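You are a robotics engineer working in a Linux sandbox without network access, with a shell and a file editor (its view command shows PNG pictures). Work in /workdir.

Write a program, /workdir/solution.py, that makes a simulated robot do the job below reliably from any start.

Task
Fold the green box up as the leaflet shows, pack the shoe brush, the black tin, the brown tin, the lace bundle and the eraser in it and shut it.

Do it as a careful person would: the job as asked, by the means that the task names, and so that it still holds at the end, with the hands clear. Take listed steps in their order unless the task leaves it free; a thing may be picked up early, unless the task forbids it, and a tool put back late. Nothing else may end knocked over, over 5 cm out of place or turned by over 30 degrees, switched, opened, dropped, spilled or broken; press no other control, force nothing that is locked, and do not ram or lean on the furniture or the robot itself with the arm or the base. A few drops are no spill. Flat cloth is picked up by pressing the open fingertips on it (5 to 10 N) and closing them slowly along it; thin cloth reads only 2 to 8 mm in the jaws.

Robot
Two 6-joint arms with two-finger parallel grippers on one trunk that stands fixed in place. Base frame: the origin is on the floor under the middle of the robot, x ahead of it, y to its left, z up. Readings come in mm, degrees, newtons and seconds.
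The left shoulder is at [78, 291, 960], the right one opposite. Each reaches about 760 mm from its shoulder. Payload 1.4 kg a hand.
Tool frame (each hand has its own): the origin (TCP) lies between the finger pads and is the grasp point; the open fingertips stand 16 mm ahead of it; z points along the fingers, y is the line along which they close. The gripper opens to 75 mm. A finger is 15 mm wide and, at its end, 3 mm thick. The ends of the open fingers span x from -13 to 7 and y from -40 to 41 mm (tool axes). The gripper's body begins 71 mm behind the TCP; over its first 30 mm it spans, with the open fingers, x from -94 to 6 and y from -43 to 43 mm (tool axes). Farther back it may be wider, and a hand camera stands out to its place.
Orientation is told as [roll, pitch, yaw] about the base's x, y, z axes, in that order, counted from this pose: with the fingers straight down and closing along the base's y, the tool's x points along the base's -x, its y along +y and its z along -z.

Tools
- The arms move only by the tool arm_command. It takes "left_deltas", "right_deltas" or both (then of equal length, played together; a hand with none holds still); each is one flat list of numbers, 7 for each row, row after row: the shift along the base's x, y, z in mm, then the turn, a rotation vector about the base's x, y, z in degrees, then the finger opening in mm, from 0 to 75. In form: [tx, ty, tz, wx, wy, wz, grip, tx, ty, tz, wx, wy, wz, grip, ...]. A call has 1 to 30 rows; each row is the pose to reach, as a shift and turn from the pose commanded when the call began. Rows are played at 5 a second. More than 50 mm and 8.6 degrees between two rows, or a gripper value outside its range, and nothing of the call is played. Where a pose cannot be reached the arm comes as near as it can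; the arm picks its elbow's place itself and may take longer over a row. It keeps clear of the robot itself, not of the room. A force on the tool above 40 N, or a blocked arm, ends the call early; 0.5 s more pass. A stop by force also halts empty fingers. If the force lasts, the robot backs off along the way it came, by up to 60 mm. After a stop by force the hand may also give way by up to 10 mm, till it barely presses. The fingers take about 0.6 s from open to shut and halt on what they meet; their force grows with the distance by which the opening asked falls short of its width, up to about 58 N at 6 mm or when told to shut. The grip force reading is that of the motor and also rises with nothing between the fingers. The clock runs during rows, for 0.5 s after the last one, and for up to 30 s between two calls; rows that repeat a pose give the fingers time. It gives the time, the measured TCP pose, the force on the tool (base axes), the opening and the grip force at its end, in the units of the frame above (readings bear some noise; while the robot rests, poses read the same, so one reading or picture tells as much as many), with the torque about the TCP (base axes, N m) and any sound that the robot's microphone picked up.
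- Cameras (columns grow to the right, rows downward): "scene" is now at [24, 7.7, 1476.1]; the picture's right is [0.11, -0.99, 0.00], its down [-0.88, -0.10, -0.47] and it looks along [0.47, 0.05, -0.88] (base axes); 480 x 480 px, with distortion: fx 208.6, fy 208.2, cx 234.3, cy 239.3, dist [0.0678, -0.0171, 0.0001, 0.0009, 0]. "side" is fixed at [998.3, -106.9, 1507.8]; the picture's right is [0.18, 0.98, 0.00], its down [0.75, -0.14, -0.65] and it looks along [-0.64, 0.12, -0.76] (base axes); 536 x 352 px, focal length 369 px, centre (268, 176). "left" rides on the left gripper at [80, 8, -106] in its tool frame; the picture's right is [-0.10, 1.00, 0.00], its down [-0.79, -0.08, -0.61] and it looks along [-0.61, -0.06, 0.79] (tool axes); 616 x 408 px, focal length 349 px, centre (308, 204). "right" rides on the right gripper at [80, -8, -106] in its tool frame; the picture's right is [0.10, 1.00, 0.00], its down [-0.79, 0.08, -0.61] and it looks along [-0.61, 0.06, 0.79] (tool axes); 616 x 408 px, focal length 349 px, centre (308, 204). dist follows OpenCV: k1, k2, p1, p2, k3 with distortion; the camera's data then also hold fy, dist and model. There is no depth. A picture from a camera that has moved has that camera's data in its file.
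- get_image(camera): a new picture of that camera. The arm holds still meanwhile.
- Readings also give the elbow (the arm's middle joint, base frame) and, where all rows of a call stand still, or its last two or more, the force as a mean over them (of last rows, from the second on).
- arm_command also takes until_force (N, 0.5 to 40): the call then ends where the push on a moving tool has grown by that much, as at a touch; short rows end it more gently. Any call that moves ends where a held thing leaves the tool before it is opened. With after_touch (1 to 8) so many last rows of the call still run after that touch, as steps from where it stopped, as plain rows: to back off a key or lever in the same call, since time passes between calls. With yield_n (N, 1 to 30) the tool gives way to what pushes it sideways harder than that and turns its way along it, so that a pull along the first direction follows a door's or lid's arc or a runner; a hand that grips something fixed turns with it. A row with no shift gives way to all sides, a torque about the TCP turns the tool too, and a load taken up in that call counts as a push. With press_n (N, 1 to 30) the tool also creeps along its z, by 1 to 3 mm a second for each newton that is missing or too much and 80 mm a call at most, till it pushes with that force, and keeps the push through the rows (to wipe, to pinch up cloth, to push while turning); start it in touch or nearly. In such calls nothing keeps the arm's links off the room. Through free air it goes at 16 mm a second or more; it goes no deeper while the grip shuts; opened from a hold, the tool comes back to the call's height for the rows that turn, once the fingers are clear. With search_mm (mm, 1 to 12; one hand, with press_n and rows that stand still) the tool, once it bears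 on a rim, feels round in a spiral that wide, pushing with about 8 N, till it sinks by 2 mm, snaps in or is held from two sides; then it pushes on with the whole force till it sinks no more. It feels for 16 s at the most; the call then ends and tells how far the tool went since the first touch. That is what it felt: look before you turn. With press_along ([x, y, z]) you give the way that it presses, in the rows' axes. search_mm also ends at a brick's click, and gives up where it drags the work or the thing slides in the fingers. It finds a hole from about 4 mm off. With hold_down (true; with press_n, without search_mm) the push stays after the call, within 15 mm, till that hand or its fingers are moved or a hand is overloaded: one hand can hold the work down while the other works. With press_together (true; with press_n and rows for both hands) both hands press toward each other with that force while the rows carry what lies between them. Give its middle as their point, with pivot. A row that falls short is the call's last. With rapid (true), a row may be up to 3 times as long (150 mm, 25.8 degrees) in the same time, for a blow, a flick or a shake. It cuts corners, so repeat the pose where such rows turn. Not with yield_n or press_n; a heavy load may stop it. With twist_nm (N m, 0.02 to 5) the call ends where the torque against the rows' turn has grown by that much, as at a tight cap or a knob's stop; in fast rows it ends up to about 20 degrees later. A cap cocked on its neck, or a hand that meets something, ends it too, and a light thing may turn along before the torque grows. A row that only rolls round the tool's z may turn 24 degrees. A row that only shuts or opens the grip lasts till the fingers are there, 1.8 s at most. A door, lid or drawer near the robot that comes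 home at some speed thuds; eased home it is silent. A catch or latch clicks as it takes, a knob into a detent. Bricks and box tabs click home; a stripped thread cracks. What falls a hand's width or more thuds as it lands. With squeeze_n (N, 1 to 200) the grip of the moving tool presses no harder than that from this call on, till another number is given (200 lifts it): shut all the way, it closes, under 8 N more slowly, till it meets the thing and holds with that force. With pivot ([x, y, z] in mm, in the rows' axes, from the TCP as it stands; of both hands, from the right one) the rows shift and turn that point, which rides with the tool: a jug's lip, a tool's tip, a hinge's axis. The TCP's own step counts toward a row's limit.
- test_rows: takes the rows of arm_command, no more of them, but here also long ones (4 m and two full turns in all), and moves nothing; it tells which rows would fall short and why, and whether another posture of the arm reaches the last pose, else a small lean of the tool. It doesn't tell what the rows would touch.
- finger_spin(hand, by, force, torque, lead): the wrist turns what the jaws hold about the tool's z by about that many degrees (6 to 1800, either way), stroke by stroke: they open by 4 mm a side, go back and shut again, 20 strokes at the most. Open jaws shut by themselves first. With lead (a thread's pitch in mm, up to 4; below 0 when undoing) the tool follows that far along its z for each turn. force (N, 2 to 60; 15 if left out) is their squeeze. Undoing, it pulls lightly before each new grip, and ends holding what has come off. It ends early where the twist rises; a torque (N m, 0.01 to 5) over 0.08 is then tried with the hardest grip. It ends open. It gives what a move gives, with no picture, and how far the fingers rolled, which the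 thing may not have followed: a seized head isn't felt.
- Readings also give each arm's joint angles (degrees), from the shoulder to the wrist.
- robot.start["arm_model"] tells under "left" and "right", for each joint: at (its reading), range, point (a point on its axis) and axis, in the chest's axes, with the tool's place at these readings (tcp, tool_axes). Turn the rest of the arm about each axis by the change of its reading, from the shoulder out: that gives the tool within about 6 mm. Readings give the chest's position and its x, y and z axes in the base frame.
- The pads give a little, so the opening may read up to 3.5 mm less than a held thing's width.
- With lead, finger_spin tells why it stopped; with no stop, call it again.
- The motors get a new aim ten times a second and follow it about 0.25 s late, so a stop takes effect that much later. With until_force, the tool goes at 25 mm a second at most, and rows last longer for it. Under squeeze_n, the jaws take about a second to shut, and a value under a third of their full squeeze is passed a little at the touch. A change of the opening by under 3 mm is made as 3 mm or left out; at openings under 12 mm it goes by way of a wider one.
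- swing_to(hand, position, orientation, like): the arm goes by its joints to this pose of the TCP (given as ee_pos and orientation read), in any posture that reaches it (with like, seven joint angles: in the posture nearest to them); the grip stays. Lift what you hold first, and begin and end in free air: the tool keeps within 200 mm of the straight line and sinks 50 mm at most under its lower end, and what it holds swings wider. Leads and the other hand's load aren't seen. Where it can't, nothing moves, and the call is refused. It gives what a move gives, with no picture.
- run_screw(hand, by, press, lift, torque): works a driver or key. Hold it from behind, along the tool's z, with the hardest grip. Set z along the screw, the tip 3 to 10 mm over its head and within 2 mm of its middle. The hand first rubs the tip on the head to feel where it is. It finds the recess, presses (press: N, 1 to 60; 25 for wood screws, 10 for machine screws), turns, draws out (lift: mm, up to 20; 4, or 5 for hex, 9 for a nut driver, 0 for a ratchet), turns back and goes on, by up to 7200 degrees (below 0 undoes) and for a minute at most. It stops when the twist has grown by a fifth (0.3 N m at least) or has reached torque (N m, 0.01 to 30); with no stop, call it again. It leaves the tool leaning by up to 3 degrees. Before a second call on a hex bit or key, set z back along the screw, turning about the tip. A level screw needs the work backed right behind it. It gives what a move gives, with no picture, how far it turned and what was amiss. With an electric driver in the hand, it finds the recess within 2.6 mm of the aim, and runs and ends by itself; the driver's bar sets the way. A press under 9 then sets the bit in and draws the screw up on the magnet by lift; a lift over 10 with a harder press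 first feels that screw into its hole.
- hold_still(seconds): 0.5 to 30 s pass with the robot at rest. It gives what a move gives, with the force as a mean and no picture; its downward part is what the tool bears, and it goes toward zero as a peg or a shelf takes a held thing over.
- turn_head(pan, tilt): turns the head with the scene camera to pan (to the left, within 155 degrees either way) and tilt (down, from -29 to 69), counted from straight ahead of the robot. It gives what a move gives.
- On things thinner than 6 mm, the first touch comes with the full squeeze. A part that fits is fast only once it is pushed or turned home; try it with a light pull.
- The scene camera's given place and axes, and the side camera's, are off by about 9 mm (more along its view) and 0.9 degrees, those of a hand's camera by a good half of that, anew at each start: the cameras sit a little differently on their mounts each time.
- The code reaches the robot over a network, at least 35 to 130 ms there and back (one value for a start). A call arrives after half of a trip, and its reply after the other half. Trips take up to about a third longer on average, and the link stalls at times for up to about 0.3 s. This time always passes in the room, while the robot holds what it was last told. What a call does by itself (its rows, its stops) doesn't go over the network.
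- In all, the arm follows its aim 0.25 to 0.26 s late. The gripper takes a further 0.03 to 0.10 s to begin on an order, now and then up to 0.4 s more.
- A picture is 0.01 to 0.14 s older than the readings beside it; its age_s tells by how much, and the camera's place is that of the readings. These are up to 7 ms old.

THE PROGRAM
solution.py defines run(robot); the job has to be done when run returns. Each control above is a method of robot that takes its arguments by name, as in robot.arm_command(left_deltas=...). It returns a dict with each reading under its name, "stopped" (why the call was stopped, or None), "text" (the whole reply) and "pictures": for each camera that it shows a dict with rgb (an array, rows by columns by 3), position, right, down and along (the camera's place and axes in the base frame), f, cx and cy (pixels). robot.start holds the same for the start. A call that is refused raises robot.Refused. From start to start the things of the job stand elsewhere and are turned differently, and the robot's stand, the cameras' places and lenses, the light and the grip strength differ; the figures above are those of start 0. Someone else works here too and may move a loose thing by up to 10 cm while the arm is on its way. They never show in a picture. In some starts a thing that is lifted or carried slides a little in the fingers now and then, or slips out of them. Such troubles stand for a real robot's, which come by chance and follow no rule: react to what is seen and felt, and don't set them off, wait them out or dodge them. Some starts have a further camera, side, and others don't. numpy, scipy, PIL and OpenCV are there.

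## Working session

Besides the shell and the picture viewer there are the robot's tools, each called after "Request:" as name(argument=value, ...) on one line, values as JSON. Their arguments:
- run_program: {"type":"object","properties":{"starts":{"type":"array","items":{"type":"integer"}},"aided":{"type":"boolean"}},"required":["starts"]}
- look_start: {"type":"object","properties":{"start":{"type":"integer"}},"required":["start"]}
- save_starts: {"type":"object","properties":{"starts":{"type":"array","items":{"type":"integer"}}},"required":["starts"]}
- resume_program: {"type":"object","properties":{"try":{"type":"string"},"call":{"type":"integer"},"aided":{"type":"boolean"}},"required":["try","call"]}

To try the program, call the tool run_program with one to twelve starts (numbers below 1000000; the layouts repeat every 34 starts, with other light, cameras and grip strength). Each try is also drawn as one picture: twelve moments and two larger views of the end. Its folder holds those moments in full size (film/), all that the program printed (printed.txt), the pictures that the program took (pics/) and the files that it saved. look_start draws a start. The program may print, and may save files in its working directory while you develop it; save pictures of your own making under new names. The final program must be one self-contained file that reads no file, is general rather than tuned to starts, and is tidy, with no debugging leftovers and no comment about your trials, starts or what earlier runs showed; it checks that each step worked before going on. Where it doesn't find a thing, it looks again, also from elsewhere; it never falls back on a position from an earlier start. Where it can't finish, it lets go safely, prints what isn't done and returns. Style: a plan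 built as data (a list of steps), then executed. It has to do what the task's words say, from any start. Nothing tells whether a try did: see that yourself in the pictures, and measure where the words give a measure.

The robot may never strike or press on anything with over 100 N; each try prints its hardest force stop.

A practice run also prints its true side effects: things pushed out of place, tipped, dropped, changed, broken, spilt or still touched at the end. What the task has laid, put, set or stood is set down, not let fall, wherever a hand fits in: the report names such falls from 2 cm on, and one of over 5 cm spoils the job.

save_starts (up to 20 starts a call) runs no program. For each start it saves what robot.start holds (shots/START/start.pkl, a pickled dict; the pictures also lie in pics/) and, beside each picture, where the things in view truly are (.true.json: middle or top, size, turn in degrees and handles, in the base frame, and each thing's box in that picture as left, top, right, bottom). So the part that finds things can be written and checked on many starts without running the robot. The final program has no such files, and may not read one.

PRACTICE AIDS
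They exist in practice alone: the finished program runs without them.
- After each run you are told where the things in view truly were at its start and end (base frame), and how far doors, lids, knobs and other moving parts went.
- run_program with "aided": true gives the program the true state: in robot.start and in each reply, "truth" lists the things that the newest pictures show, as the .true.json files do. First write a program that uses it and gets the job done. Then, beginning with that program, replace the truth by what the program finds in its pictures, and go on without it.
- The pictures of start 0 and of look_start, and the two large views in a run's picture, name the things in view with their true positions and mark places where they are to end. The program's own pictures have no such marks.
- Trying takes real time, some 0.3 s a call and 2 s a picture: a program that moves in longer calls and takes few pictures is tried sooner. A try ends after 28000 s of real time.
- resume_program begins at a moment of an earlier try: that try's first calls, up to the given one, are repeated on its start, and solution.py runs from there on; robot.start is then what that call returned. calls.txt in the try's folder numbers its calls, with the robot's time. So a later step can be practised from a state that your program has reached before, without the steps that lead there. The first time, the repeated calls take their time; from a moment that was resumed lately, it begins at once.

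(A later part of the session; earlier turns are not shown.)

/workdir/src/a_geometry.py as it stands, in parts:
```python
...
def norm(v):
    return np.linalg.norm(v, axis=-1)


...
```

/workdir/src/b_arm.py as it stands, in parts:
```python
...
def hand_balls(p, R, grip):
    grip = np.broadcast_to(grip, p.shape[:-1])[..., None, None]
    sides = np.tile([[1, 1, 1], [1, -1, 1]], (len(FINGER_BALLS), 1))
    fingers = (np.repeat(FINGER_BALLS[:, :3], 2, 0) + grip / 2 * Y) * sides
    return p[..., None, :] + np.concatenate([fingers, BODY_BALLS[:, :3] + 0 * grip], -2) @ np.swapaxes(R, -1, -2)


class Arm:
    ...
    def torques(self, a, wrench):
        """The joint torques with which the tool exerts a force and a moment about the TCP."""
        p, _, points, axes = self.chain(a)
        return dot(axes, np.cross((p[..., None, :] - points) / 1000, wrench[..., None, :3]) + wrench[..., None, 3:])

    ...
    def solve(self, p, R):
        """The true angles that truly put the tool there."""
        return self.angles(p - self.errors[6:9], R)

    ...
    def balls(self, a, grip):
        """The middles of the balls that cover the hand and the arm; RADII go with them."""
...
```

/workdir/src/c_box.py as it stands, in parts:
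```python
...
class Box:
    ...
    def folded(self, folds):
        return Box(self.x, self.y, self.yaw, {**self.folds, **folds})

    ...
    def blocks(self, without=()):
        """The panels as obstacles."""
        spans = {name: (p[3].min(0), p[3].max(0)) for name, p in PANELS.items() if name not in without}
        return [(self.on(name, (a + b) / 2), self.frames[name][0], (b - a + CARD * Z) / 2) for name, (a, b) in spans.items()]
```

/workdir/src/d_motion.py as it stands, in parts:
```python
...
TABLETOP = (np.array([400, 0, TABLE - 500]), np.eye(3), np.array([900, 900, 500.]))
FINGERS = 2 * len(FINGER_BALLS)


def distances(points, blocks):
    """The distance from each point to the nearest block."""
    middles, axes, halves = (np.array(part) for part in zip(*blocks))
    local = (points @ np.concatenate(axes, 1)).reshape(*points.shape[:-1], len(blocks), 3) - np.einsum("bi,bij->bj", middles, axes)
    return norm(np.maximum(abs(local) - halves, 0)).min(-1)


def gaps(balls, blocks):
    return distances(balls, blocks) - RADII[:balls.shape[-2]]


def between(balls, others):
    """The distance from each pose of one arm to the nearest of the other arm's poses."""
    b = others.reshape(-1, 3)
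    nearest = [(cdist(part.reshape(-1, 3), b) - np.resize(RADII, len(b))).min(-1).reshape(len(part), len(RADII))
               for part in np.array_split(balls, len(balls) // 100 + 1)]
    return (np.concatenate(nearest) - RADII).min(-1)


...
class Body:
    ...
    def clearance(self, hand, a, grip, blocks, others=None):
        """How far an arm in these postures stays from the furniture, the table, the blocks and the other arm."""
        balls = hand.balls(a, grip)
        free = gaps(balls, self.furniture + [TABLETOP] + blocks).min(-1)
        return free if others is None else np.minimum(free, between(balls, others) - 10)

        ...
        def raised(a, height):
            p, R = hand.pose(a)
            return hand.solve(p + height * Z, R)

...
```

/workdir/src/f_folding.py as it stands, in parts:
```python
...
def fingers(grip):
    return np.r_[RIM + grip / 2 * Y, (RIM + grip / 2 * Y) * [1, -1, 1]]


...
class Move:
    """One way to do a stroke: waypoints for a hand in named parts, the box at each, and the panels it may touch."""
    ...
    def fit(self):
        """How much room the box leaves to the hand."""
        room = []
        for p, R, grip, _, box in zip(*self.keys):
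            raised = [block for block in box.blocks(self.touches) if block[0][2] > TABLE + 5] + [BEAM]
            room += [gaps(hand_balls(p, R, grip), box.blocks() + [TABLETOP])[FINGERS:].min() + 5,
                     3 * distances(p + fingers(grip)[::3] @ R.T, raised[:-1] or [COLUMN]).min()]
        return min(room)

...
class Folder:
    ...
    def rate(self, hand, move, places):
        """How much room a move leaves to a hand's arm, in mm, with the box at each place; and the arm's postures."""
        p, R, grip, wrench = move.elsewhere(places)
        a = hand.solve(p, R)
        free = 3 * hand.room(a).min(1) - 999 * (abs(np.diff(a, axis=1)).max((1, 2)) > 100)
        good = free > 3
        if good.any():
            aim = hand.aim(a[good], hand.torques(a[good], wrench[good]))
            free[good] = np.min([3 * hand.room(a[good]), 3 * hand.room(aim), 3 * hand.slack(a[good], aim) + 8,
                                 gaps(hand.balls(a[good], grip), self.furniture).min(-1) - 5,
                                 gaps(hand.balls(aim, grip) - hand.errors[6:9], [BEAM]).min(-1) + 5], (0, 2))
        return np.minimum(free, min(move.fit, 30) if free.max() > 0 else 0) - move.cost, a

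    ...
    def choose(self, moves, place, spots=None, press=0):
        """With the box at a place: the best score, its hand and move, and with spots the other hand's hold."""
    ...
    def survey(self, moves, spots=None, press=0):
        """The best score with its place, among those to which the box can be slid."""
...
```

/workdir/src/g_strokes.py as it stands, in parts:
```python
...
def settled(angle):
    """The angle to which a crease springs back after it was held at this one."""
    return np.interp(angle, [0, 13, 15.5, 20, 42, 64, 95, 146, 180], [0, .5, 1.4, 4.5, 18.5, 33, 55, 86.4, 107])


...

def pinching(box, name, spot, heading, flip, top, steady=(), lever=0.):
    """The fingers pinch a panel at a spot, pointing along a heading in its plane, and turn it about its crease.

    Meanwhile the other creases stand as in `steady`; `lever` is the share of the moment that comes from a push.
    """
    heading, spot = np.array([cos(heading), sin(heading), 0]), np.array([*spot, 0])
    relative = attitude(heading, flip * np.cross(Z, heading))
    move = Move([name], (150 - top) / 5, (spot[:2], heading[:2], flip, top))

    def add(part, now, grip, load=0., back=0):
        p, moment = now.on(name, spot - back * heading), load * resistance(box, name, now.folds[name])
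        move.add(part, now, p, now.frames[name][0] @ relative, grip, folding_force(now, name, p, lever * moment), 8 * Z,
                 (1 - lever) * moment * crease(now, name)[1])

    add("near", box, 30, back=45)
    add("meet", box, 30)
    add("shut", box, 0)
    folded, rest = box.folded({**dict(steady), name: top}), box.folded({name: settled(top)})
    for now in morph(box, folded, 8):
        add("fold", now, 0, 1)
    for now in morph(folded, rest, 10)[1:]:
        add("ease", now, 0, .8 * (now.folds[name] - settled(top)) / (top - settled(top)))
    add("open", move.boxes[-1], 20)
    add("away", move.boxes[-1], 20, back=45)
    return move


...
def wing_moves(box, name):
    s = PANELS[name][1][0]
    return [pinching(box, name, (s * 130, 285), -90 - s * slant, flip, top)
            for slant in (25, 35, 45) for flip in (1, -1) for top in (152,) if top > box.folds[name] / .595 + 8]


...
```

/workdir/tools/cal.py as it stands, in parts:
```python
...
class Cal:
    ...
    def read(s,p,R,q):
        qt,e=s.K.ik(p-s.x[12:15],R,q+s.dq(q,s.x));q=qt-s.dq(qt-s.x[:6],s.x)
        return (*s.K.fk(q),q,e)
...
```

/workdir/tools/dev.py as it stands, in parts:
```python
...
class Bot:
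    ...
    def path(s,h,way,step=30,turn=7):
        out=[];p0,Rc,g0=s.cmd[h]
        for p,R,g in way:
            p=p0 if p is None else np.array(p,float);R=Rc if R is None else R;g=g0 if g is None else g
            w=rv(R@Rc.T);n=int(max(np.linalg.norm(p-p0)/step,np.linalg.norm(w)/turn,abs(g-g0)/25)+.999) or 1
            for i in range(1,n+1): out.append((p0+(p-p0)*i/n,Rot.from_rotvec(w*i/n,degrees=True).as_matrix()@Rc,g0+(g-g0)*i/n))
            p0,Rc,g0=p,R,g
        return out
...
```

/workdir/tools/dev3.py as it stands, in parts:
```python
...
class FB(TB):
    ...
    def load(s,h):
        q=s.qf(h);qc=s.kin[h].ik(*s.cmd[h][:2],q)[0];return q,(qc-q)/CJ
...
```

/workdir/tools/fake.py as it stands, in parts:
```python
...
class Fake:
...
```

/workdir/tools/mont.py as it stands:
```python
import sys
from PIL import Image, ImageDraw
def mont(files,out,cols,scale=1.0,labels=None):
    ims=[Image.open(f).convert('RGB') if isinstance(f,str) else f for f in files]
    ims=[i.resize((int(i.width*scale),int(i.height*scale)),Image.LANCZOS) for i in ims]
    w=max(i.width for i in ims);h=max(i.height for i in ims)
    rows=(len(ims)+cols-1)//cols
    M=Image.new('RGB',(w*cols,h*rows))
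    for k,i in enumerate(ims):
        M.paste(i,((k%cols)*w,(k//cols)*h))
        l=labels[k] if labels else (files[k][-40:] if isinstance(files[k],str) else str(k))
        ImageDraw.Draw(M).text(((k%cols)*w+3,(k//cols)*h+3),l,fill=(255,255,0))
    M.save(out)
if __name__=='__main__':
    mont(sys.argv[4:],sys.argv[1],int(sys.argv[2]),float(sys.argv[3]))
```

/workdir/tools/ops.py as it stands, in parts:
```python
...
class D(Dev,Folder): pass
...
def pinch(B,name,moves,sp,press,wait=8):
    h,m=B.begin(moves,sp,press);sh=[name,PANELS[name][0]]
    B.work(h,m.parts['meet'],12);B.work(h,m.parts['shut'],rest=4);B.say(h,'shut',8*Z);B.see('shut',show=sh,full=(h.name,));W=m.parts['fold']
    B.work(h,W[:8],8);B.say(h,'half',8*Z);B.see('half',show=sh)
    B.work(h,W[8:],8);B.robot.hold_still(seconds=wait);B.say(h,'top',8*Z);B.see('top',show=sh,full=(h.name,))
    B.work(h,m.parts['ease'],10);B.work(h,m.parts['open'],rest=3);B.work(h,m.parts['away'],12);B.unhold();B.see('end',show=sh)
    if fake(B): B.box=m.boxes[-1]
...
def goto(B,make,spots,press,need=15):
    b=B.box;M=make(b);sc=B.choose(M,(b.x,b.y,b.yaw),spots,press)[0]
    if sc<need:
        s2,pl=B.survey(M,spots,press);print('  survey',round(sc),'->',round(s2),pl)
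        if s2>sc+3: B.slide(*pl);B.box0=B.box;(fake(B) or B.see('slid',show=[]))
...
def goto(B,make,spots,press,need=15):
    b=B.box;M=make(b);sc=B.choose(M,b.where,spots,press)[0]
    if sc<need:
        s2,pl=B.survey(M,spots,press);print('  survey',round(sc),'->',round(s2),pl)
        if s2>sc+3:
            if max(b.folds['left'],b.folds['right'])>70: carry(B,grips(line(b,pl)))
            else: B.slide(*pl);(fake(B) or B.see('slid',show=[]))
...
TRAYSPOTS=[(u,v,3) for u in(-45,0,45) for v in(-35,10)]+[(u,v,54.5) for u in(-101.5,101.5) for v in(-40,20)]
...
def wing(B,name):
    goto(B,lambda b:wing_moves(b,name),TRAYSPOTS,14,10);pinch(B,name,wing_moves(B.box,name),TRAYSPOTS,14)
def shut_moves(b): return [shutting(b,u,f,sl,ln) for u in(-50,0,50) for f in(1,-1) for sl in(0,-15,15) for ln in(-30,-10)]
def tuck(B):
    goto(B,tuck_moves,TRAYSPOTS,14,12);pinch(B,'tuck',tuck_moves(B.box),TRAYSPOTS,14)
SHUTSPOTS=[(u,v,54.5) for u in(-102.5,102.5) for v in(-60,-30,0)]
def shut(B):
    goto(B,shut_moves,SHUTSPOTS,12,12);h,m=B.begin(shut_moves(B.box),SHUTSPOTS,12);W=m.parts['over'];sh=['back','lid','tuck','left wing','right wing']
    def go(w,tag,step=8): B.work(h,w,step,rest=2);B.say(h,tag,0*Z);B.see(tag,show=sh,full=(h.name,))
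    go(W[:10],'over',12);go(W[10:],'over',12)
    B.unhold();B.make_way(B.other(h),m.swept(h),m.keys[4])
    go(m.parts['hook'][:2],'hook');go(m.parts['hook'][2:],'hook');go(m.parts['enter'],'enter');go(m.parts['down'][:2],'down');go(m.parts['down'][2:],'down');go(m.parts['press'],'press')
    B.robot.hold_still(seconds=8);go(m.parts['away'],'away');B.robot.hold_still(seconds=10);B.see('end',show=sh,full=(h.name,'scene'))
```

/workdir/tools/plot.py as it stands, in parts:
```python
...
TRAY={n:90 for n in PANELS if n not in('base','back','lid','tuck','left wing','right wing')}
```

View /workdir/runs/064_start12/film.png

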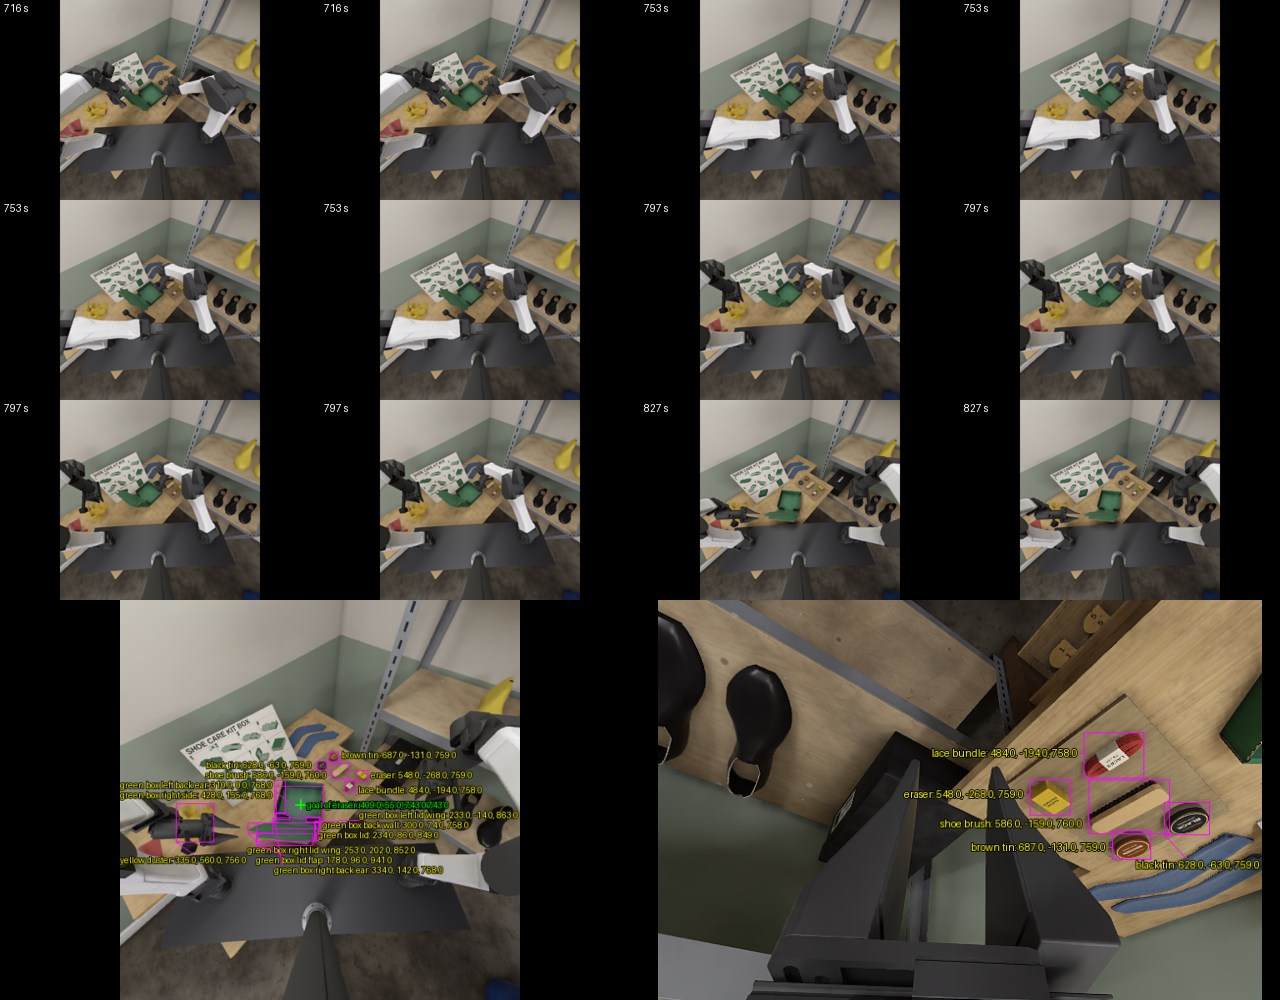

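```bash
cd /workdir; cat tools/why.py tools/plot.py; cat > /tmp/t.py <<'E'
import sys;sys.path.insert(0,'/workdir/tools')
from ops import *
r=pickle.load(open('runs/064_start12/p010.pkl','rb'));L=r['hands'][0];b=r['box']
m=pinching(b,'right wing',(130,285),-90-45,-1,152)
for w in (m.ways[0],m.ways[1],m.ways[-1]):
    a=L.solve(*w[:2]);print(w[0],w[1][:,2],w[1][:,0],a);bl=L.balls(a,30.);print(bl[-21:],gaps(bl,[BEAM])[-21:]) if w is m.ways[0] else 0
print(L.foot,L.lengths,L.low,L.high)
E
python3 /tmp/t.py
```

```text
from dv import *
def explain(B,moves,place,spots=None,press=0,n=4,hands=None):
    pl=np.array([place],float);rows=[]
    for m in moves:
        for h in hands or B.hands:
            p,R,g,w=m.elsewhere(pl);a=h.solve(p,R)[0];w=w[0]
            if h.room(a).min()<-130: continue
            aim=h.aim(a,h.torques(a,w));bl=h.balls(a,g);ba=h.balls(aim,g)
            c=dict(room=3*h.room(a).min(),raim=3*h.room(aim).min(),slack=3*h.slack(a,aim).min()+8,beam=gaps(bl,[BEAM]).min()-5,baim=gaps(ba,[BEAM]).min()+5,furn=gaps(bl,B.furniture[1:]).min()-5,fit=m.fit)
            rows.append((min(c.values())-m.cost,h,m,c,bl,ba,p[0],w,a))
    for sc,h,m,c,bl,ba,p,w,a in sorted(rows,key=lambda r:-r[0])[:n]:
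        J=np.minimum(a-h.low,h.high-a).min(0).argmin()+1
        print(h.name[0],m.note,round(sc),' '.join(f'{k}={v:.0f}' for k,v in c.items() if v<30),f'J{J}',end=' ')
        if spots is not None and sc>-10:
            f=w[:,:3]*[1,1,0];bx=[Box(*place,b.folds) for b in m.keys[4]]
            room,balls,spot,turn=B.holds(B.other(h),spots,-press*Z-.7*f[norm(f).argmax()],bx[::2])
            if not len(room): print('no holds');continue
            tw=75-100*abs(np.cross((p-bx[0].place(spot)[:,None])/1000,f)[...,2]+w[:,5]).max(1)
            d=[between(balls[:,k],t)-10 for k,t in enumerate((bl,ba,ba))];al=np.min([room,tw,*d],0);i=al.argmax()
            print('holds',len(room),spot[i][:2],'room',round(room[i]),'twist',round(tw[i]),'apart',[round(x[i]) for x in d],end='')
        print()
from ops import *
from fake import Fake
from mont import mont
from PIL import Image
Dev.save=lambda s:0
def topview(n,boxes,k=4.,pts=()):
    B=D(Fake(n),n);im=np.full((260,300,3),255,np.uint8);P=lambda p:np.c_[(700-p[:,1])/k,(900-p[:,0])/k].astype(np.int32)
    for m,A,h in B.furniture+[COLUMN]:
        c=m+(np.array(list(itertools.product((-1,1),repeat=3)))*h)@A.T;cv2.fillConvexPoly(im,cv2.convexHull(P(c)),(200,200,200))
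    nn,e=B.table_edge;t=np.array([-nn[1],nn[0]]);cv2.polylines(im,[P(np.array([nn*e-900*t,nn*e+900*t]))],False,(0,0,255))
    for b,col in zip([B.box]+boxes,[(150,220,150),(255,0,0),(0,0,0),(200,0,200)]*5):
        for name,p in PANELS.items(): cv2.polylines(im,[P(b.on(name,p[3]))],True,col)
    for p in [(60,300),(60,-300),*pts]: cv2.circle(im,tuple(P(np.array([p]))[0].tolist()),3,(0,0,0),-1)
    return Image.fromarray(im)
TRAY={n:90 for n in PANELS if n not in('base','back','lid','tuck','left wing','right wing')}
[216.  259.3 926.3] [ 0.2 -0.8 -0.6] [-0.5 -0.6  0.6] [ 45.  -93.  131.7  82.6 -45.3  -7.9]
[[ 180.9  335.9  958.1]
 [ 221.   328.7  983.5]
 [ 216.9  376.9  920.7]
 [ 250.2  370.9  941.9]
 [ 208.5  378.4  972.1]
 [ 199.9  405.   993.1]
 [ 143.3  295.1 1051. ]
 [ 160.   314.4 1030.1]
 [ 176.3  335.2 1010.4]
 [ 220.1  436.5  980.1]
 [ 240.1  456.5  959.4]
 [ 247.5  463.9  982.3]
 [ 221.4  437.8 1056.3]
 [ 217.   433.4 1090.6]
 [ 193.6  410.  1129.9]
 [ 168.   384.4 1165.4]
 [ 141.   357.5 1198.5]
 [ 103.1  319.6 1232.5]
 [  87.6  304.  1155. ]
 [  90.   306.4 1089.1]
 [  92.5  308.9 1023.1]] [ 49.3  89.3  40.8  80.2  60.   73.5 139.  126.1 107.   72.9  70.1  92.1 123.2 161.6 200.8 234.4 263.5 282.5 220.  154.1  88.1]
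[227.  225.  899.2] [ 0.2 -0.8 -0.6] [-0.5 -0.6  0.6] [ 32.8 -95.2 139.8  64.3 -50.5 -24.4]
[262.4 179.5 963.5] [-0.2  0.  -1. ] [-1.   0.2  0.2] [-26.8 -81.8  88.8  95.5  -3.7 -16.4]
[ 60.  299.9 960. ] [ 20.  264.  252.3  74. ] [-173.  -178.   -11.7  -74.2  -88.  -118. ] [148.   28.  161.3 101.8  88.  118. ]
```

```bash
cd /workdir; python3 - <<'E'
import re
s=open('src/d_motion.py').read()
s=s.replace('''def between(balls, others):''','''def tucked(balls):
    """How far the hand stays from its own upper arm."""
    apart = norm(balls[..., FINGERS:HAND, None, :] - balls[..., None, -3:, :]).min(-1)
    return (apart - RADII[FINGERS:HAND]).min(-1) - RADII[-1]


def between(balls, others):''')
s=s.replace("FINGERS = 2 * len(FINGER_BALLS)\n","FINGERS = 2 * len(FINGER_BALLS)\nHAND = FINGERS + len(BODY_BALLS)\n")
s=s.replace("free = gaps(balls, self.furniture + [TABLETOP] + blocks).min(-1)","free = np.minimum(gaps(balls, self.furniture + [TABLETOP] + blocks).min(-1), tucked(balls) - 10)")
open('src/d_motion.py','w').write(s)
s=open('src/f_folding.py').read()
s=s.replace('''            aim = hand.aim(a[good], hand.torques(a[good], wrench[good]))
''','''            aim, balls = hand.aim(a[good], hand.torques(a[good], wrench[good])), hand.balls(a[good], grip)
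''').replace("gaps(hand.balls(a[good], grip), self.furniture).min(-1) - 5,","gaps(balls, self.furniture).min(-1) - 5, tucked(balls) - 15,")
open('src/f_folding.py','w').write(s)
s=open('src/g_strokes.py').read()
s=s.replace('''def pinching(box, name, spot, heading, flip, top, steady=(), lever=0.):''','''def pinching(box, name, spot, heading, flip, top, steady=(), lever=0., brushes=()):''').replace("move = Move([name], (150 - top) / 5, (spot[:2], heading[:2], flip, top))","move = Move([name, *brushes], max(146 - top, 0) / 5, (spot[:2], heading[:2], flip, top, steady))")
s=s.replace('''    return [pinching(box, name, (s * 130, 285), -90 - s * slant, flip, top)
            for slant in (25, 35, 45) for flip in (1, -1) for top in (152,) if top > box.folds[name] / .595 + 8]''','''    return [pinching(box, name, (s * 131, 286), -90 - s * slant, flip, 156, {"back": back}, brushes=["tuck"])
            for slant in (5, 18, 30) for flip in (1, -1) for back in (box.folds["back"], 65)]''')
open('src/g_strokes.py','w').write(s)
E
cat > /tmp/t.py <<'E'
import sys;sys.path.insert(0,'/workdir/tools')
from plot import *
import time
Dev.see=Dev.say=lambda *a,**k:0
B=D(Fake(12),12);B.box=Box(410,55,80,{**TRAY,'back':39,'lid':18.5,'left wing':87})
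M=wing_moves(B.box,'right wing');print([round(m.fit) for m in M])
t=time.time();print(B.choose(M,B.box.where,TRAYSPOTS[:6],14)[0],B.survey(M,TRAYSPOTS[:6],14),time.time()-t)
B.box=B.box.folded({'left wing':0});M=wing_moves(B.box,'left wing');print(B.survey(M,TRAYSPOTS[:6],14))
E
python3 /tmp/t.py
```

```text
[0, 0, 0, 0, 0, 0, 1, 1, 2, 2, 3, 3]
2.7770477046328916 (np.float64(2.74750829236109), array([410.,  55.,  80.])) 1.4996869564056396
(0, None)
```

```bash
cd /workdir; python3 - <<'E'
s=open('src/g_strokes.py').read()
s=s.replace('''(s * 131, 286), -90 - s * slant, flip, 156, {"back": back}, brushes=["tuck"])
            for slant in (5, 18, 30) for flip in (1, -1) for back in (box.folds["back"], 65)]''','''(s * 133, 286), -90 - s * slant, flip, 152, {"back": back}, brushes=["tuck"])
            for slant in (15, 25, 35) for flip in (1, -1) for back in (box.folds["back"], 65)]''')
open('src/g_strokes.py','w').write(s)
s=open('src/f_folding.py').read()
s=s.replace("3 * distances(p + fingers(grip)[::3] @ R.T, raised[:-1] or [COLUMN]).min()]","5 * distances(p + fingers(grip)[::3] @ R.T, raised[:-1] or [COLUMN]).min()]")
open('src/f_folding.py','w').write(s)
E
cat >> /tmp/t.py <<'E'
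for m in M[::4]:
  r=[]
  for p,R,g,_,box in zip(*m.keys):
    r.append([gaps(hand_balls(p,R,g),box.blocks())[FINGERS:].min(),gaps(hand_balls(p,R,g),box.blocks(['tuck']))[FINGERS:].min(),distances(p+fingers(g)@R.T,box.blocks(m.touches)).min(),distances(p+fingers(g)@R.T,box.blocks(m.touches[:1])).min()])
  print(m.note,np.min(r,0))
E
python3 /tmp/t.py
```

```text
[0, 0, 5, 5, 5, 5, 7, 7, 6, 6, 13, 13]
7.462564564234732 (np.float64(12.69161163627162), array([436. ,  51. ,  78.4])) 1.296034336090088
(np.float64(12.08527929734303), array([413.4,  23. ,  98.1]))
(array([-133.,  286.]), array([ 0.3, -1. ]), 1, 152, {'back': 39}) [ 0.1 41.3  5.2  0. ]
(array([-133.,  286.]), array([ 0.4, -0.9]), 1, 152, {'back': 39}) [ 2.4 35.7  7.8  2.5]
(array([-133.,  286.]), array([ 0.6, -0.8]), 1, 152, {'back': 39}) [ 8.1 29.5  8.7  7. ]
```

```bash
cd /workdir; cat > solution.py <<'E'
import sys;sys.path.insert(0,'/workdir/tools')
from ops import *
def run(robot):
    B=D(robot,12)
    name='right wing';S=TRAYSPOTS[:6]
    goto(B,lambda b:wing_moves(b,name),S,14,7);pinch(B,name,wing_moves(B.box,name),S,14,30)
    tuck(B)
    B.see('before',show=['left wing','right wing','tuck','back','lid'],full=('scene','left','right'))
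    shut(B)
E
```

```text
(no output)
```

Request:
resume_program(try="064_start12", call=389, aided=true)

```text
start 12: the program crashed; ended at 1004 s after 80 calls; force stops 0; side effects: kit box lid is still touched; kit box left side is still touched; picture: runs/065_start12/film.png
truly, at the start (base frame, mm): green box middle [339.0, 81.0, 741.0], turned 39.0 degrees; shoe brush middle [586.0, -159.0, 760.0], turned -49.0 degrees; green box inside top [338.0, 82.0, 743.0], turned 39.0 degrees; black tin middle [628.0, -63.0, 759.0], turned -49.0 degrees; brown tin middle [687.0, -131.0, 759.0], turned -49.0 degrees; lace bundle middle [484.0, -194.0, 758.0], turned -49.0 degrees; eraser middle [548.0, -268.0, 759.0], turned -49.0 degrees; green box left side middle [239.0, 0.0, 741.0], turned to 0.0 degrees (shut 90.0, open 0.0); green box back wall middle [264.0, 173.0, 741.0], turned to -0.0 degrees (shut 90.0, open 0.0); green box left back ear middle [165.0, 92.0, 741.0], turned to 0.0 degrees (shut 90.0, open 0.0); green box left front ear middle [313.0, -91.0, 741.0], turned to -0.0 degrees (shut 90.0, open 0.0); green box front wall middle [413.0, -11.0, 741.0], turned to -0.0 degrees (shut 90.0, open 0.0); green box right side middle [438.0, 161.0, 741.0], turned to 0.0 degrees (shut 90.0, open 0.0); green box right back ear middle [364.0, 253.0, 741.0], turned to 0.0 degrees (shut 90.0, open 0.0); green box lid middle [193.0, 261.0, 741.0], turned to 0.0 degrees (shut 90.0, open 0.0); green box wall top middle [432.0, -34.0, 741.0], turned to -0.0 degrees (shut 90.0, open 0.0)
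truly, at the end (base frame, mm): green box middle [401.0, 150.0, 741.0], turned 23.0 degrees; shoe brush middle [586.0, -159.0, 760.0], turned -49.0 degrees; green box inside top [401.0, 152.0, 743.0], turned 23.0 degrees; black tin middle [628.0, -63.0, 759.0], turned -49.0 degrees; brown tin middle [687.0, -131.0, 759.0], turned -49.0 degrees; lace bundle middle [484.0, -194.0, 758.0], turned -49.0 degrees; eraser middle [548.0, -268.0, 759.0], turned -49.0 degrees; green box lid flap middle [417.0, 113.0, 918.0], turned to 74.9 degrees (shut 90.0, open 0.0); green box lid middle [388.0, 183.0, 861.0], turned to 39.4 degrees (shut 90.0, open 0.0); green box left side middle [308.0, 111.0, 768.0], turned to 91.2 degrees (shut 90.0, open 0.0); green box left lid wing middle [304.0, 128.0, 850.0], turned to 85.2 degrees (shut 90.0, open 0.0); green box wall top middle [436.0, 68.0, 795.0], turned to 81.4 degrees (shut 90.0, open 0.0); green box inner wall middle [434.0, 72.0, 769.0], turned to 97.8 degrees (shut 90.0, open 0.0); green box right lid wing middle [484.0, 203.0, 850.0], turned to 90.4 degrees (shut 90.0, open 0.0); green box front wall middle [437.0, 65.0, 768.0], turned to 89.5 degrees (shut 90.0, open 0.0); green box right side middle [495.0, 189.0, 768.0], turned to 89.6 degrees (shut 90.0, open 0.0)
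truly, parts that move: green box left side turns from 90 (shut) to 0 (open) degrees: 0 at the start, 0 to 91.2 on the way, 91.2 at the end; green box back wall turns from 90 (shut) to 0 (open) degrees: -0 at the start, -0 to 42.7 on the way, 33.8 at the end; green box left back ear turns from 90 (shut) to 0 (open) degrees: 0 at the start, 0 to 90 on the way, 90 at the end; green box left front ear turns from 90 (shut) to 0 (open) degrees: -0 at the start, -0 to -0 on the way, -0 at the end; green box front wall turns from 90 (shut) to 0 (open) degrees: -0 at the start, -0 to 89.8 on the way, 89.5 at the end; green box right side turns from 90 (shut) to 0 (open) degrees: 0 at the start, 0 to 89.8 on the way, 89.6 at the end; green box right back ear turns from 90 (shut) to 0 (open) degrees: 0 at the start, 0 to 86.5 on the way, 86 at the end; green box lid turns from 90 (shut) to 0 (open) degrees: 0 at the start, 0 to 39.4 on the way, 39.4 at the end
=19.2 rw=90.4 tuck=74.9
  survey 4 -> 12 [399.  153.6  23.4]
   plan 30.0 right ('left', -40, -30, -1) None
shut r at [-99.4  34.9  37. ] err [1.6 2.9 0.6] rot [ 0.6 -0.1 -0. ] push [-0.2 -0.7  0.5] g 2.0 #14 shut 376.0 122.0 7.0 (0, 742.0) 
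 r at [-77.7  29.8  37.9] err [ 1.7 -1.  -0.4] rot [-0.1  0.1 -0.4] push [-0.1  0.2 -0. ] g 2.0 #15 back 401.0 150.0 23.0 (1, 743.0) 
#16 end 401.0 150.0 23.0 (0, 741.0) 
   plan 10.9 left (0, -1, 15, -10) (array([-102.5,  -60. ,   54.5]), np.int64(328))
over l at [ -2.6 -31.4 162.5] err [ 1.6 -5.6 -3. ] rot [-1.4 -0.3  0.2] push [-0.4 -0.9  0.1] g 74.8 #17 over 401.0 150.0 23.0 (0, 742.0) back=90.5 lw=85.7 lid=39.2 rw=90.4 tuck=74.9
over l at [ -3.6 -33.6 149. ] err [ 0.5 25.7 24.5] rot [ 5.9 -0.3 -1.6] push [-0.6 -4.4 -8.9] g 75.1 #18 over 401.0 150.0 23.0 (0, 741.0) back=90.5 lw=85.4 lid=39.4 rw=90.4 tuck=74.9
   !! ['right hand out of reach, approached as far as the arm can: row 2 (row 2: the arm would meet the other arm; short by 11.0 mm and 2.0 degrees)']
Traceback (most recent call last):
  File "solution.py", line 9, in run
    shut(B)
    ~~~~^^^
  File "/workdir/tools/ops.py", line 108, in shut
    B.unhold();B.make_way(B.other(h),m.swept(h),m.keys[4])
    ~~~~~~~~^^
  File "/workdir/src/f_folding.py", line 289, in unhold
    self.lift_off({hand: hold})
    ~~~~~~~~~~~~~^^^^^^^^^^^^^^
  File "/workdir/src/f_folding.py", line 275, in lift_off
    self.move({hand: [pressing(self.box, hold, height=h) for h in (0, 30)] for hand, hold in holds.items()}, step=12)
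    ~~~~~~~~~^^^^^^^^^^^^^^^^^^^^^^^^^^^^^^^^^^^^^^^^^^^^^^^^^^^^^^^^^^^^^^^^^^^^^^^^^^^^^^^^^^^^^^^^^^^^^^^^^^^^^^^^
  File "/workdir/src/d_motion.py", line 144, in move
    self.play({hand: rows + rows[-1:] * rest for hand, rows in tracks.items()}, **options)
    ~~~~~~~~~^^^^^^^^^^^^^^^^^^^^^^^^^^^^^^^^^^^^^^^^^^^^^^^^^^^^^^^^^^^^^^^^^^^^^^^^^^^^^
  File "/workdir/tools/dv.py", line 28, in play
    try: Body.play(s,*a,**k)
         ~~~~~~~~~^^^^^^^^^^
  File "/workdir/src/d_motion.py", line 137, in play
    raise Trouble(f"a move was cut short: {stopped or short[0]}")
dv.Trouble: a move was cut short: right hand out of reach, approached as far as the arm can: row 2 (row 2: the arm would meet the other arm; short by 11.0 mm and 2.0 degrees)
```

```bash
cd /workdir; grep -v '^  File\|^    ' runs/065_start12/printed.txt | cut -c1-230 | head -24; ls runs/065_start12/pics | tail -8; python3 - <<'E'
import sys,glob;sys.path.insert(0,'/workdir/tools')
from mont import *
F=sorted(glob.glob('/workdir/runs/065_start12/pics/*.png'))[-2:]
L=[Image.open(f).convert('RGB').point(lambda v:int(255*(v/255)**0.7)) for f in F]
L=[L[0].rotate(180),L[1].crop((200,120,400,300)).resize((800,720),Image.LANCZOS)]
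mont(L,'/workdir/v/a.png',2,1,['','']) 
E
```

```text
resumed 2.3
   plan 7.2 left (array([133., 286.]), array([-0.4, -0.9]), -1, 152, {'back': 39.5}) (array([-45.,  10.,   3.]), np.int64(149))
shut l at [132.4 207.8 154.6] err [-0.6  0.5 -0.6] rot [ 0.1 -0.2  0.4] push [0.8 0.8 1.1] g 2.0 #1 shut 406.0 56.0 80.0 (0, 741.0) lid=18.4 rw=-0.2
half l at [117.3 179.1 171. ] err [ 0.5  1.2 -0.1] rot [ 0.5  0.  -0.1] push [ 0.4 -0.2 -0.6] g 2.0 #2 half 406.0 56.0 80.0 (0, 741.0) lid=18.1 rw=55.6
top l at [ 65.7 189.9 163.8] err [ 0.8  1.  -0.4] rot [ 0.6 -0.1 -0. ] push [ 0.3 -0.5  0.5] g 2.0 #3 top 406.0 56.0 80.0 (0, 741.0) lid=19.4 rw=152.2
#4 end 406.0 56.0 80.0 (0, 741.0) rw=90.4
  survey 0 -> 21 [370.4 123.2   7.3]
   plan 30.0 right ('front', -40, 15, 1) None
shut r at [-40.3 -90.6  40.1] err [ 3.8 -2.2  2.1] rot [-0.6 -0.7 -0.1] push [-0.5  0.2 -0.2] g 8.7 #5 shut 409.0 56.0 80.0 (0, 742.0) 
 r at [-56.  -27.2  40.9] err [ 2.4 -2.5  0.9] rot [-0.8 -0.5  0.5] push [-0.4  0.5  0.2] g 8.7 #6 back 391.0 86.0 47.0 (0, 741.0) 
 r at [-76.5  -1.3  42.2] err [ 0.7 -2.1  2.2] rot [-0.8 -0.5  0.2] push [-0.   0.6 -0.8] g 8.7 #7 back 371.0 121.0 7.0 (0, 742.0) 
#8 end 371.0 121.0 7.0 (0, 741.0) 
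   plan 25.6 left (array([  0, 345]), array([ 0.3, -0.9]), -1, 130, {'back': 22}) (array([-101.5,  -40. ,   54.5]), np.int64(189))
shut l at [ -0.6 242.1 201.1] err [-0.6 -0.6 -1.5] rot [-0.4  0.4  0.2] push [-0.3  0.7  0.9] g 2.0 #9 shut 372.0 121.0 7.0 (0, 741.0) lid=17.2 tuck=-2.3
half l at [ -2.9 243.1 188.4] err [-1.9  0.5  0. ] rot [-0.   0.1  0.5] push [ 0.3  1.6 -0.2] g 2.0 #10 half 372.0 122.0 7.0 (0, 742.0) lid=20.0 tuck=51.1
top l at [ -0.2 247.1 138.1] err [0.9 0.4 2. ] rot [-0.4 -0.2  0.5] push [0.3 0.4 0.3] g 2.0 #11 top 372.0 121.0 7.0 (0, 742.0) lid=19.0 tuck=128.7
#12 end 373.0 122.0 7.0 (0, 741.0) lid=19.2 tuck=74.9
#13 before 373.0 122.0 7.0 (0, 741.0) back=34.7 lw=85.7 lid=19.2 rw=90.4 tuck=74.9
  survey 4 -> 12 [399.  153.6  23.4]
   plan 30.0 right ('left', -40, -30, -1) None
shut r at [-99.4  34.9  37. ] err [1.6 2.9 0.6] rot [ 0.6 -0.1 -0. ] push [-0.2 -0.7  0.5] g 2.0 #14 shut 376.0 122.0 7.0 (0, 742.0) 
 r at [-77.7  29.8  37.9] err [ 1.7 -1.  -0.4] rot [-0.1  0.1 -0.4] push [-0.1  0.2 -0. ] g 2.0 #15 back 401.0 150.0 23.0 (1, 743.0) 
#16 end 401.0 150.0 23.0 (0, 741.0) 
   plan 10.9 left (0, -1, 15, -10) (array([-102.5,  -60. ,   54.5]), np.int64(328))
536_left.json
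536_left.png
537_side.json
537_side.png
539_left.json
539_left.png
540_side.json
540_side.png
```

View /workdir/v/a.png

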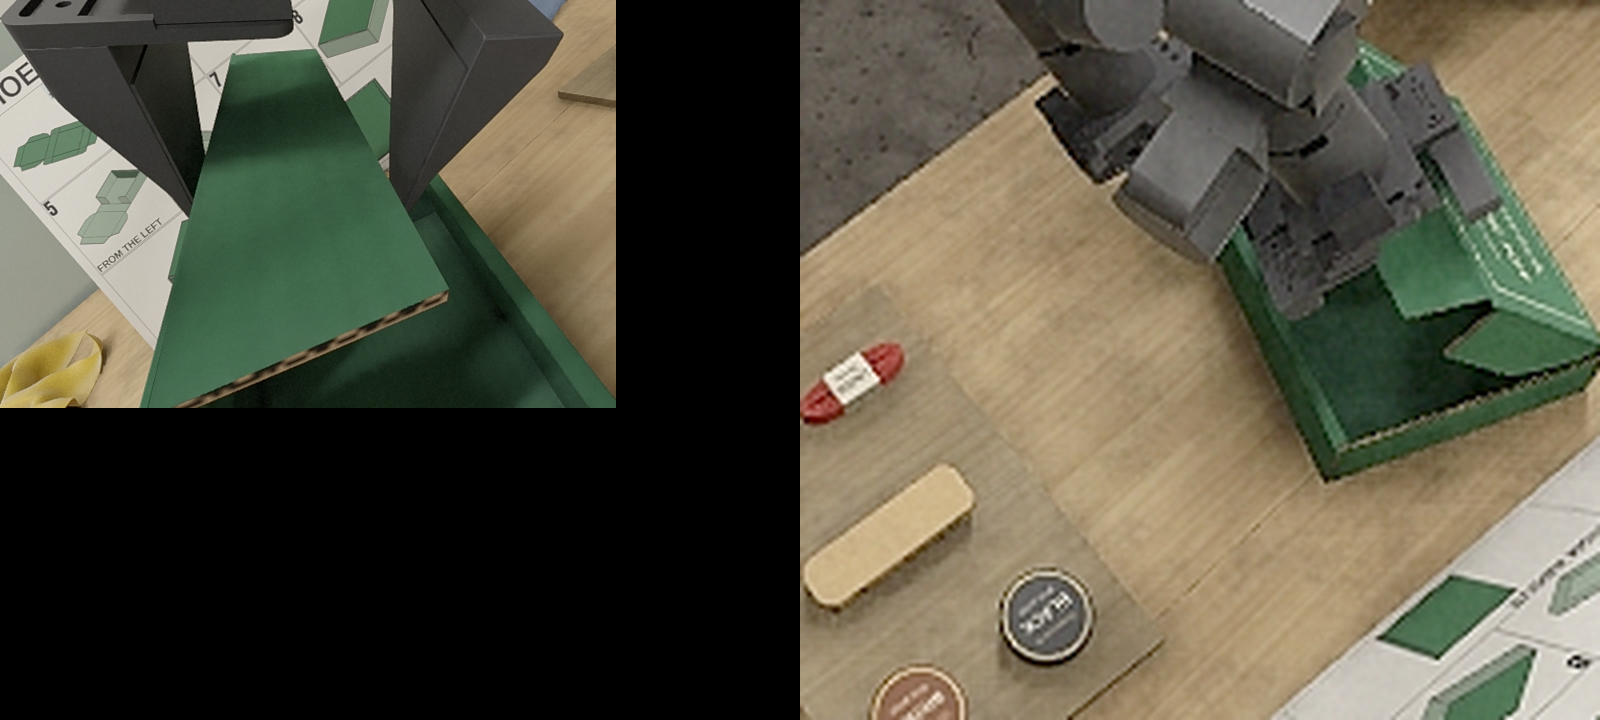

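```bash
cd /workdir; python3 - <<'E'
s=open('src/g_strokes.py').read()
s=s.replace('''(s * 133, 286), -90 - s * slant, flip, 152, {"back": back}, brushes=["tuck"])
            for slant in (15, 25, 35)''','''(s * 135, 286), -90 - s * slant, flip, 162, {"back": back}, brushes=["tuck", "lid"])
            for slant in (30, 40)''').replace("[0, .5, 1.4, 4.5, 18.5, 33, 55, 86.4, 107]","[0, .5, 1.4, 4.5, 18.5, 33, 55, 86.7, 107]")
open('src/g_strokes.py','w').write(s)
s=open('src/f_folding.py').read()
s=s.replace("gaps(hand_balls(p, R, grip), box.blocks() + [TABLETOP])[FINGERS:].min() + 5,","gaps(hand_balls(p, R, grip), box.blocks() + [TABLETOP])[FINGERS:].min() + 12,")
open('src/f_folding.py','w').write(s)
s=open('tools/ops.py').read()
s=s.replace("goto(B,lambda b:wing_moves(b,name),TRAYSPOTS,14,10);pinch(B,name,wing_moves(B.box,name),TRAYSPOTS,14)","goto(B,lambda b:wing_moves(b,name),TRAYSPOTS[:6],14,7);pinch(B,name,wing_moves(B.box,name),TRAYSPOTS[:6],14)")
s=s.replace("SHUTSPOTS=[(u,v,54.5) for u in(-102.5,102.5) for v in(-60,-30,0)]","SHUTSPOTS=[(u,v,54.5) for u in(-102.5,102.5) for v in(-60,-30)]+[(u,-89,56) for u in(-90,-60,60,90)]")
open('tools/ops.py','w').write(s)
E
python3 /tmp/t.py
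cat > solution.py <<'E'
import sys;sys.path.insert(0,'/workdir/tools')
from ops import *
def run(robot):
    B=D(robot,12); B.box=B.box.folded({'back':43})
    wing(B,'right wing'); wing(B,'left wing'); tuck(B)
    B.see('before',show=['left wing','right wing','tuck','back','lid'],full=('scene','left','right'))
    shut(B)
E
```

```text
[7, 7, 1, 1, 1, 1, 5, 5]
1.1613727029652998 (np.float64(4.561386536841829), array([418. ,  39.6,  75.4])) 1.4946346282958984
(np.float64(3.767849991814133), array([428.8,  46.5, 102.2]))
(array([-135.,  286.]), array([ 0.5, -0.9]), 1, 162, {'back': 39}) [-10.8  10.8  48.9   0. ]
(array([-135.,  286.]), array([ 0.6, -0.8]), 1, 162, {'back': 39}) [-7.1 10.4 49.5  0. ]
```

```bash
cd /workdir; sed -i 's/162, {"back": back}, brushes/162, {"back": back, "tuck": -25}, brushes/' src/g_strokes.py; sed -i 's/\[FINGERS:\].min() + 12,/[FINGERS:].min() + 8,/' src/f_folding.py; python3 /tmp/t.py
```

```text
[15, 15, 15, 15, 15, 15, 14, 14]
5.392112030992081 (np.float64(14.716854452466457), array([418. ,  39.6,  75.4])) 1.238814353942871
(np.float64(14.194287401998062), array([434.3,  38.1,  94.8]))
(array([-135.,  286.]), array([ 0.5, -0.9]), 1, 162, {'back': 39, 'tuck': -25}) [ 7.1 10.8 48.9  1.3]
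(array([-135.,  286.]), array([ 0.6, -0.8]), 1, 162, {'back': 39, 'tuck': -25}) [ 5.8 10.4 49.5  2.2]
```

Request:
resume_program(try="060_start12", call=343, aided=true)

```text
start 12: the program ran to its end; ended at 1004 s after 148 calls; force stops 0; side effects: none; picture: runs/066_start12/film.png
truly, at the start (base frame, mm): green box middle [339.0, 81.0, 741.0], turned 39.0 degrees; shoe brush middle [586.0, -159.0, 760.0], turned -49.0 degrees; green box inside top [338.0, 82.0, 743.0], turned 39.0 degrees; black tin middle [628.0, -63.0, 759.0], turned -49.0 degrees; brown tin middle [687.0, -131.0, 759.0], turned -49.0 degrees; lace bundle middle [484.0, -194.0, 758.0], turned -49.0 degrees; eraser middle [548.0, -268.0, 759.0], turned -49.0 degrees; green box left side middle [239.0, 0.0, 741.0], turned to 0.0 degrees (shut 90.0, open 0.0); green box back wall middle [264.0, 173.0, 741.0], turned to -0.0 degrees (shut 90.0, open 0.0); green box left back ear middle [165.0, 92.0, 741.0], turned to 0.0 degrees (shut 90.0, open 0.0); green box left front ear middle [313.0, -91.0, 741.0], turned to -0.0 degrees (shut 90.0, open 0.0); green box front wall middle [413.0, -11.0, 741.0], turned to -0.0 degrees (shut 90.0, open 0.0); green box right side middle [438.0, 161.0, 741.0], turned to 0.0 degrees (shut 90.0, open 0.0); green box right back ear middle [364.0, 253.0, 741.0], turned to 0.0 degrees (shut 90.0, open 0.0); green box lid middle [193.0, 261.0, 741.0], turned to 0.0 degrees (shut 90.0, open 0.0); green box wall top middle [432.0, -34.0, 741.0], turned to -0.0 degrees (shut 90.0, open 0.0)
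truly, at the end (base frame, mm): shoe brush middle [586.0, -159.0, 760.0], turned -49.0 degrees; green box inside top [364.0, 168.0, 743.0], turned 22.0 degrees; black tin middle [628.0, -63.0, 759.0], turned -49.0 degrees; brown tin middle [687.0, -131.0, 759.0], turned -49.0 degrees; lace bundle middle [484.0, -194.0, 758.0], turned -49.0 degrees; eraser middle [548.0, -268.0, 759.0], turned -49.0 degrees; green box wall top middle [398.0, 85.0, 795.0], turned to 82.9 degrees (shut 90.0, open 0.0); green box lid middle [362.0, 173.0, 791.0], turned to 94.4 degrees (shut 90.0, open 0.0); green box inner wall middle [396.0, 88.0, 769.0], turned to 96.3 degrees (shut 90.0, open 0.0); green box lid flap middle [395.0, 92.0, 766.0], turned to 85.4 degrees (shut 90.0, open 0.0); green box front wall middle [399.0, 82.0, 768.0], turned to 89.5 degrees (shut 90.0, open 0.0); green box left front ear middle [331.0, 57.0, 768.0], turned to 89.6 degrees (shut 90.0, open 0.0); green box right lid wing middle [451.0, 207.0, 770.0], turned to 94.6 degrees (shut 90.0, open 0.0); green box right side middle [458.0, 205.0, 768.0], turned to 89.7 degrees (shut 90.0, open 0.0); green box left lid wing middle [274.0, 134.0, 770.0], turned to 93.6 degrees (shut 90.0, open 0.0); green box left side middle [271.0, 128.0, 768.0], turned to 90.2 degrees (shut 90.0, open 0.0)
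truly, parts that move: green box left side turns from 90 (shut) to 0 (open) degrees: 0 at the start, 0 to 90.8 on the way, 90.2 at the end; green box back wall turns from 90 (shut) to 0 (open) degrees: -0 at the start, -0 to 88.3 on the way, 87.8 at the end; green box left back ear turns from 90 (shut) to 0 (open) degrees: 0 at the start, 0 to 87.5 on the way, 87 at the end; green box left front ear turns from 90 (shut) to 0 (open) degrees: -0 at the start, -0 to 89.6 on the way, 89.6 at the end; green box front wall turns from 90 (shut) to 0 (open) degrees: -0 at the start, -0 to 90.5 on the way, 89.5 at the end; green box right side turns from 90 (shut) to 0 (open) degrees: 0 at the start, 0 to 89.8 on the way, 89.7 at the end; green box right back ear turns from 90 (shut) to 0 (open) degrees: 0 at the start, 0 to 86.5 on the way, 86.4 at the end; green box lid turns from 90 (shut) to 0 (open) degrees: 0 at the start, 0 to 94.4 on the way, 94.4 at the end
44.0
top l at [-39.9 245.7 139.4] err [ 0.1 -0.   1.7] rot [0.2 0.1 0.2] push [ 0.8  0.6 -0.1] g 2.0 #20 top 433.0 64.0 -1.0 (0, 741.0) lid=18.3 tuck=129.4
#21 end 433.0 65.0 -1.0 (0, 741.0) lid=18.6 tuck=75.9
#22 before 433.0 65.0 -1.0 (0, 741.0) back=36.7 lw=93.7 lid=18.6 rw=94.8 tuck=75.9
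  survey 8 -> 20 [361.8 200.2  22.4]
   plan 30.0 left ('left', -40, -15, 1) None
shut l at [-102.4   38.3   37.1] err [-1.1  2.4 -0.8] rot [ 0.5  0.1 -0. ] push [-0.1 -0.6  0.6] g 2.0 #23 shut 430.0 65.0 -1.0 (0, 741.0) 
 l at [-178.3  125.5   38.4] err [-0.6 -1.2 -1.6] rot [-0.   0.1 -0. ] push [ 0.2 -0.   1. ] g 2.0 #24 back 361.0 196.0 22.0 (1, 743.0) 
#25 end 361.0 196.0 22.0 (0, 741.0) 
   plan 22.8 left (0, -1, 0, -10) (array([-90., -89.,  56.]), np.int64(341))
over l at [  1.9 -30.9 162.7] err [ 1.9 -5.3 -3.6] rot [-1.1 -0.2  0.3] push [ 0.1 -1.1  0.3] g 74.5 #26 over 361.0 196.0 22.0 (0, 742.0) back=90.2 lw=93.7 lid=39.0 rw=94.8 tuck=75.9
over l at [  2. -62. 123.] err [ 2.  -2.5 -2.1] rot [-0.7 -0.2  0.6] push [-0.1 -1.  -1.2] g 74.5 #27 over 361.0 196.0 22.0 (0, 742.0) back=90.1 lw=93.7 lid=59.0 rw=94.8 tuck=75.9
hook l at [ -2.  -60.3 107.5] err [-2.   7.   1.9] rot [ 2.2  0.2 -0.6] push [-0.1 -2.5 -2.1] g 69.6 #28 hook 357.0 194.0 20.0 (0, 741.0) back=87.3 lw=93.7 lid=67.6 rw=94.8 tuck=80.6
hook l at [  7.1 -62.9  91.2] err [ 0.4 -0.8 -5.5] rot [-0.3 -0.  -0.3] push [ 0.1 -1.   0.3] g 47.0 #29 hook 358.0 194.0 20.0 (0, 741.0) back=90.4 lw=93.7 lid=76.2 rw=94.8 tuck=104.7
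enter l at [  7.1 -65.4  77.2] err [ 1.4 -2.1 -9.1] rot [-0.7 -0.3  0.2] push [ 0.1 -0.9 -3.4] g 45.2 #30 enter 358.0 194.0 20.0 (0, 741.0) back=89.8 lw=93.7 lid=83.0 rw=94.8 tuck=101.1
down l at [  5.6 -73.9  78.9] err [-0.6  2.  -8. ] rot [ 0.8  0.4 -0.2] push [ 0.1 -0.8 -1.3] g 74.8 #31 down 364.0 167.0 22.0 (0, 741.0) back=87.2 lw=93.6 lid=86.8 rw=94.6 tuck=91.1
down l at [  7.1 -42.1  75.4] err [-0.9  2.7 -4.1] rot [ 0.7 -0.  -0.1] push [-0.2 -0.5 -3.1] g 74.8 #32 down 364.0 167.0 22.0 (0, 741.0) back=88.3 lw=93.6 lid=93.9 rw=94.6 tuck=86.0
press l at [  7.6 -41.4  74.8] err [-0.5  3.5 -4.6] rot [ 0.6 -0.1 -0.1] push [ -0.4  -1.7 -11.7] g 74.8 #33 press 364.0 167.0 22.0 (0, 741.0) back=88.0 lw=93.6 lid=94.2 rw=94.6 tuck=85.6
away l at [  9.5 -44.9 129.9] err [ 1.4 -0.1  0.5] rot [ 0.  -0.  -0.2] push [-0.1 -0.2 -0.5] g 74.8 #34 away 364.0 167.0 22.0 (0, 741.0) back=88.1 lw=93.6 lid=94.4 rw=94.6 tuck=85.4
#35 end 364.0 167.0 22.0 (0, 741.0) back=87.8 lw=93.6 lid=94.4 rw=94.6 tuck=85.4
```

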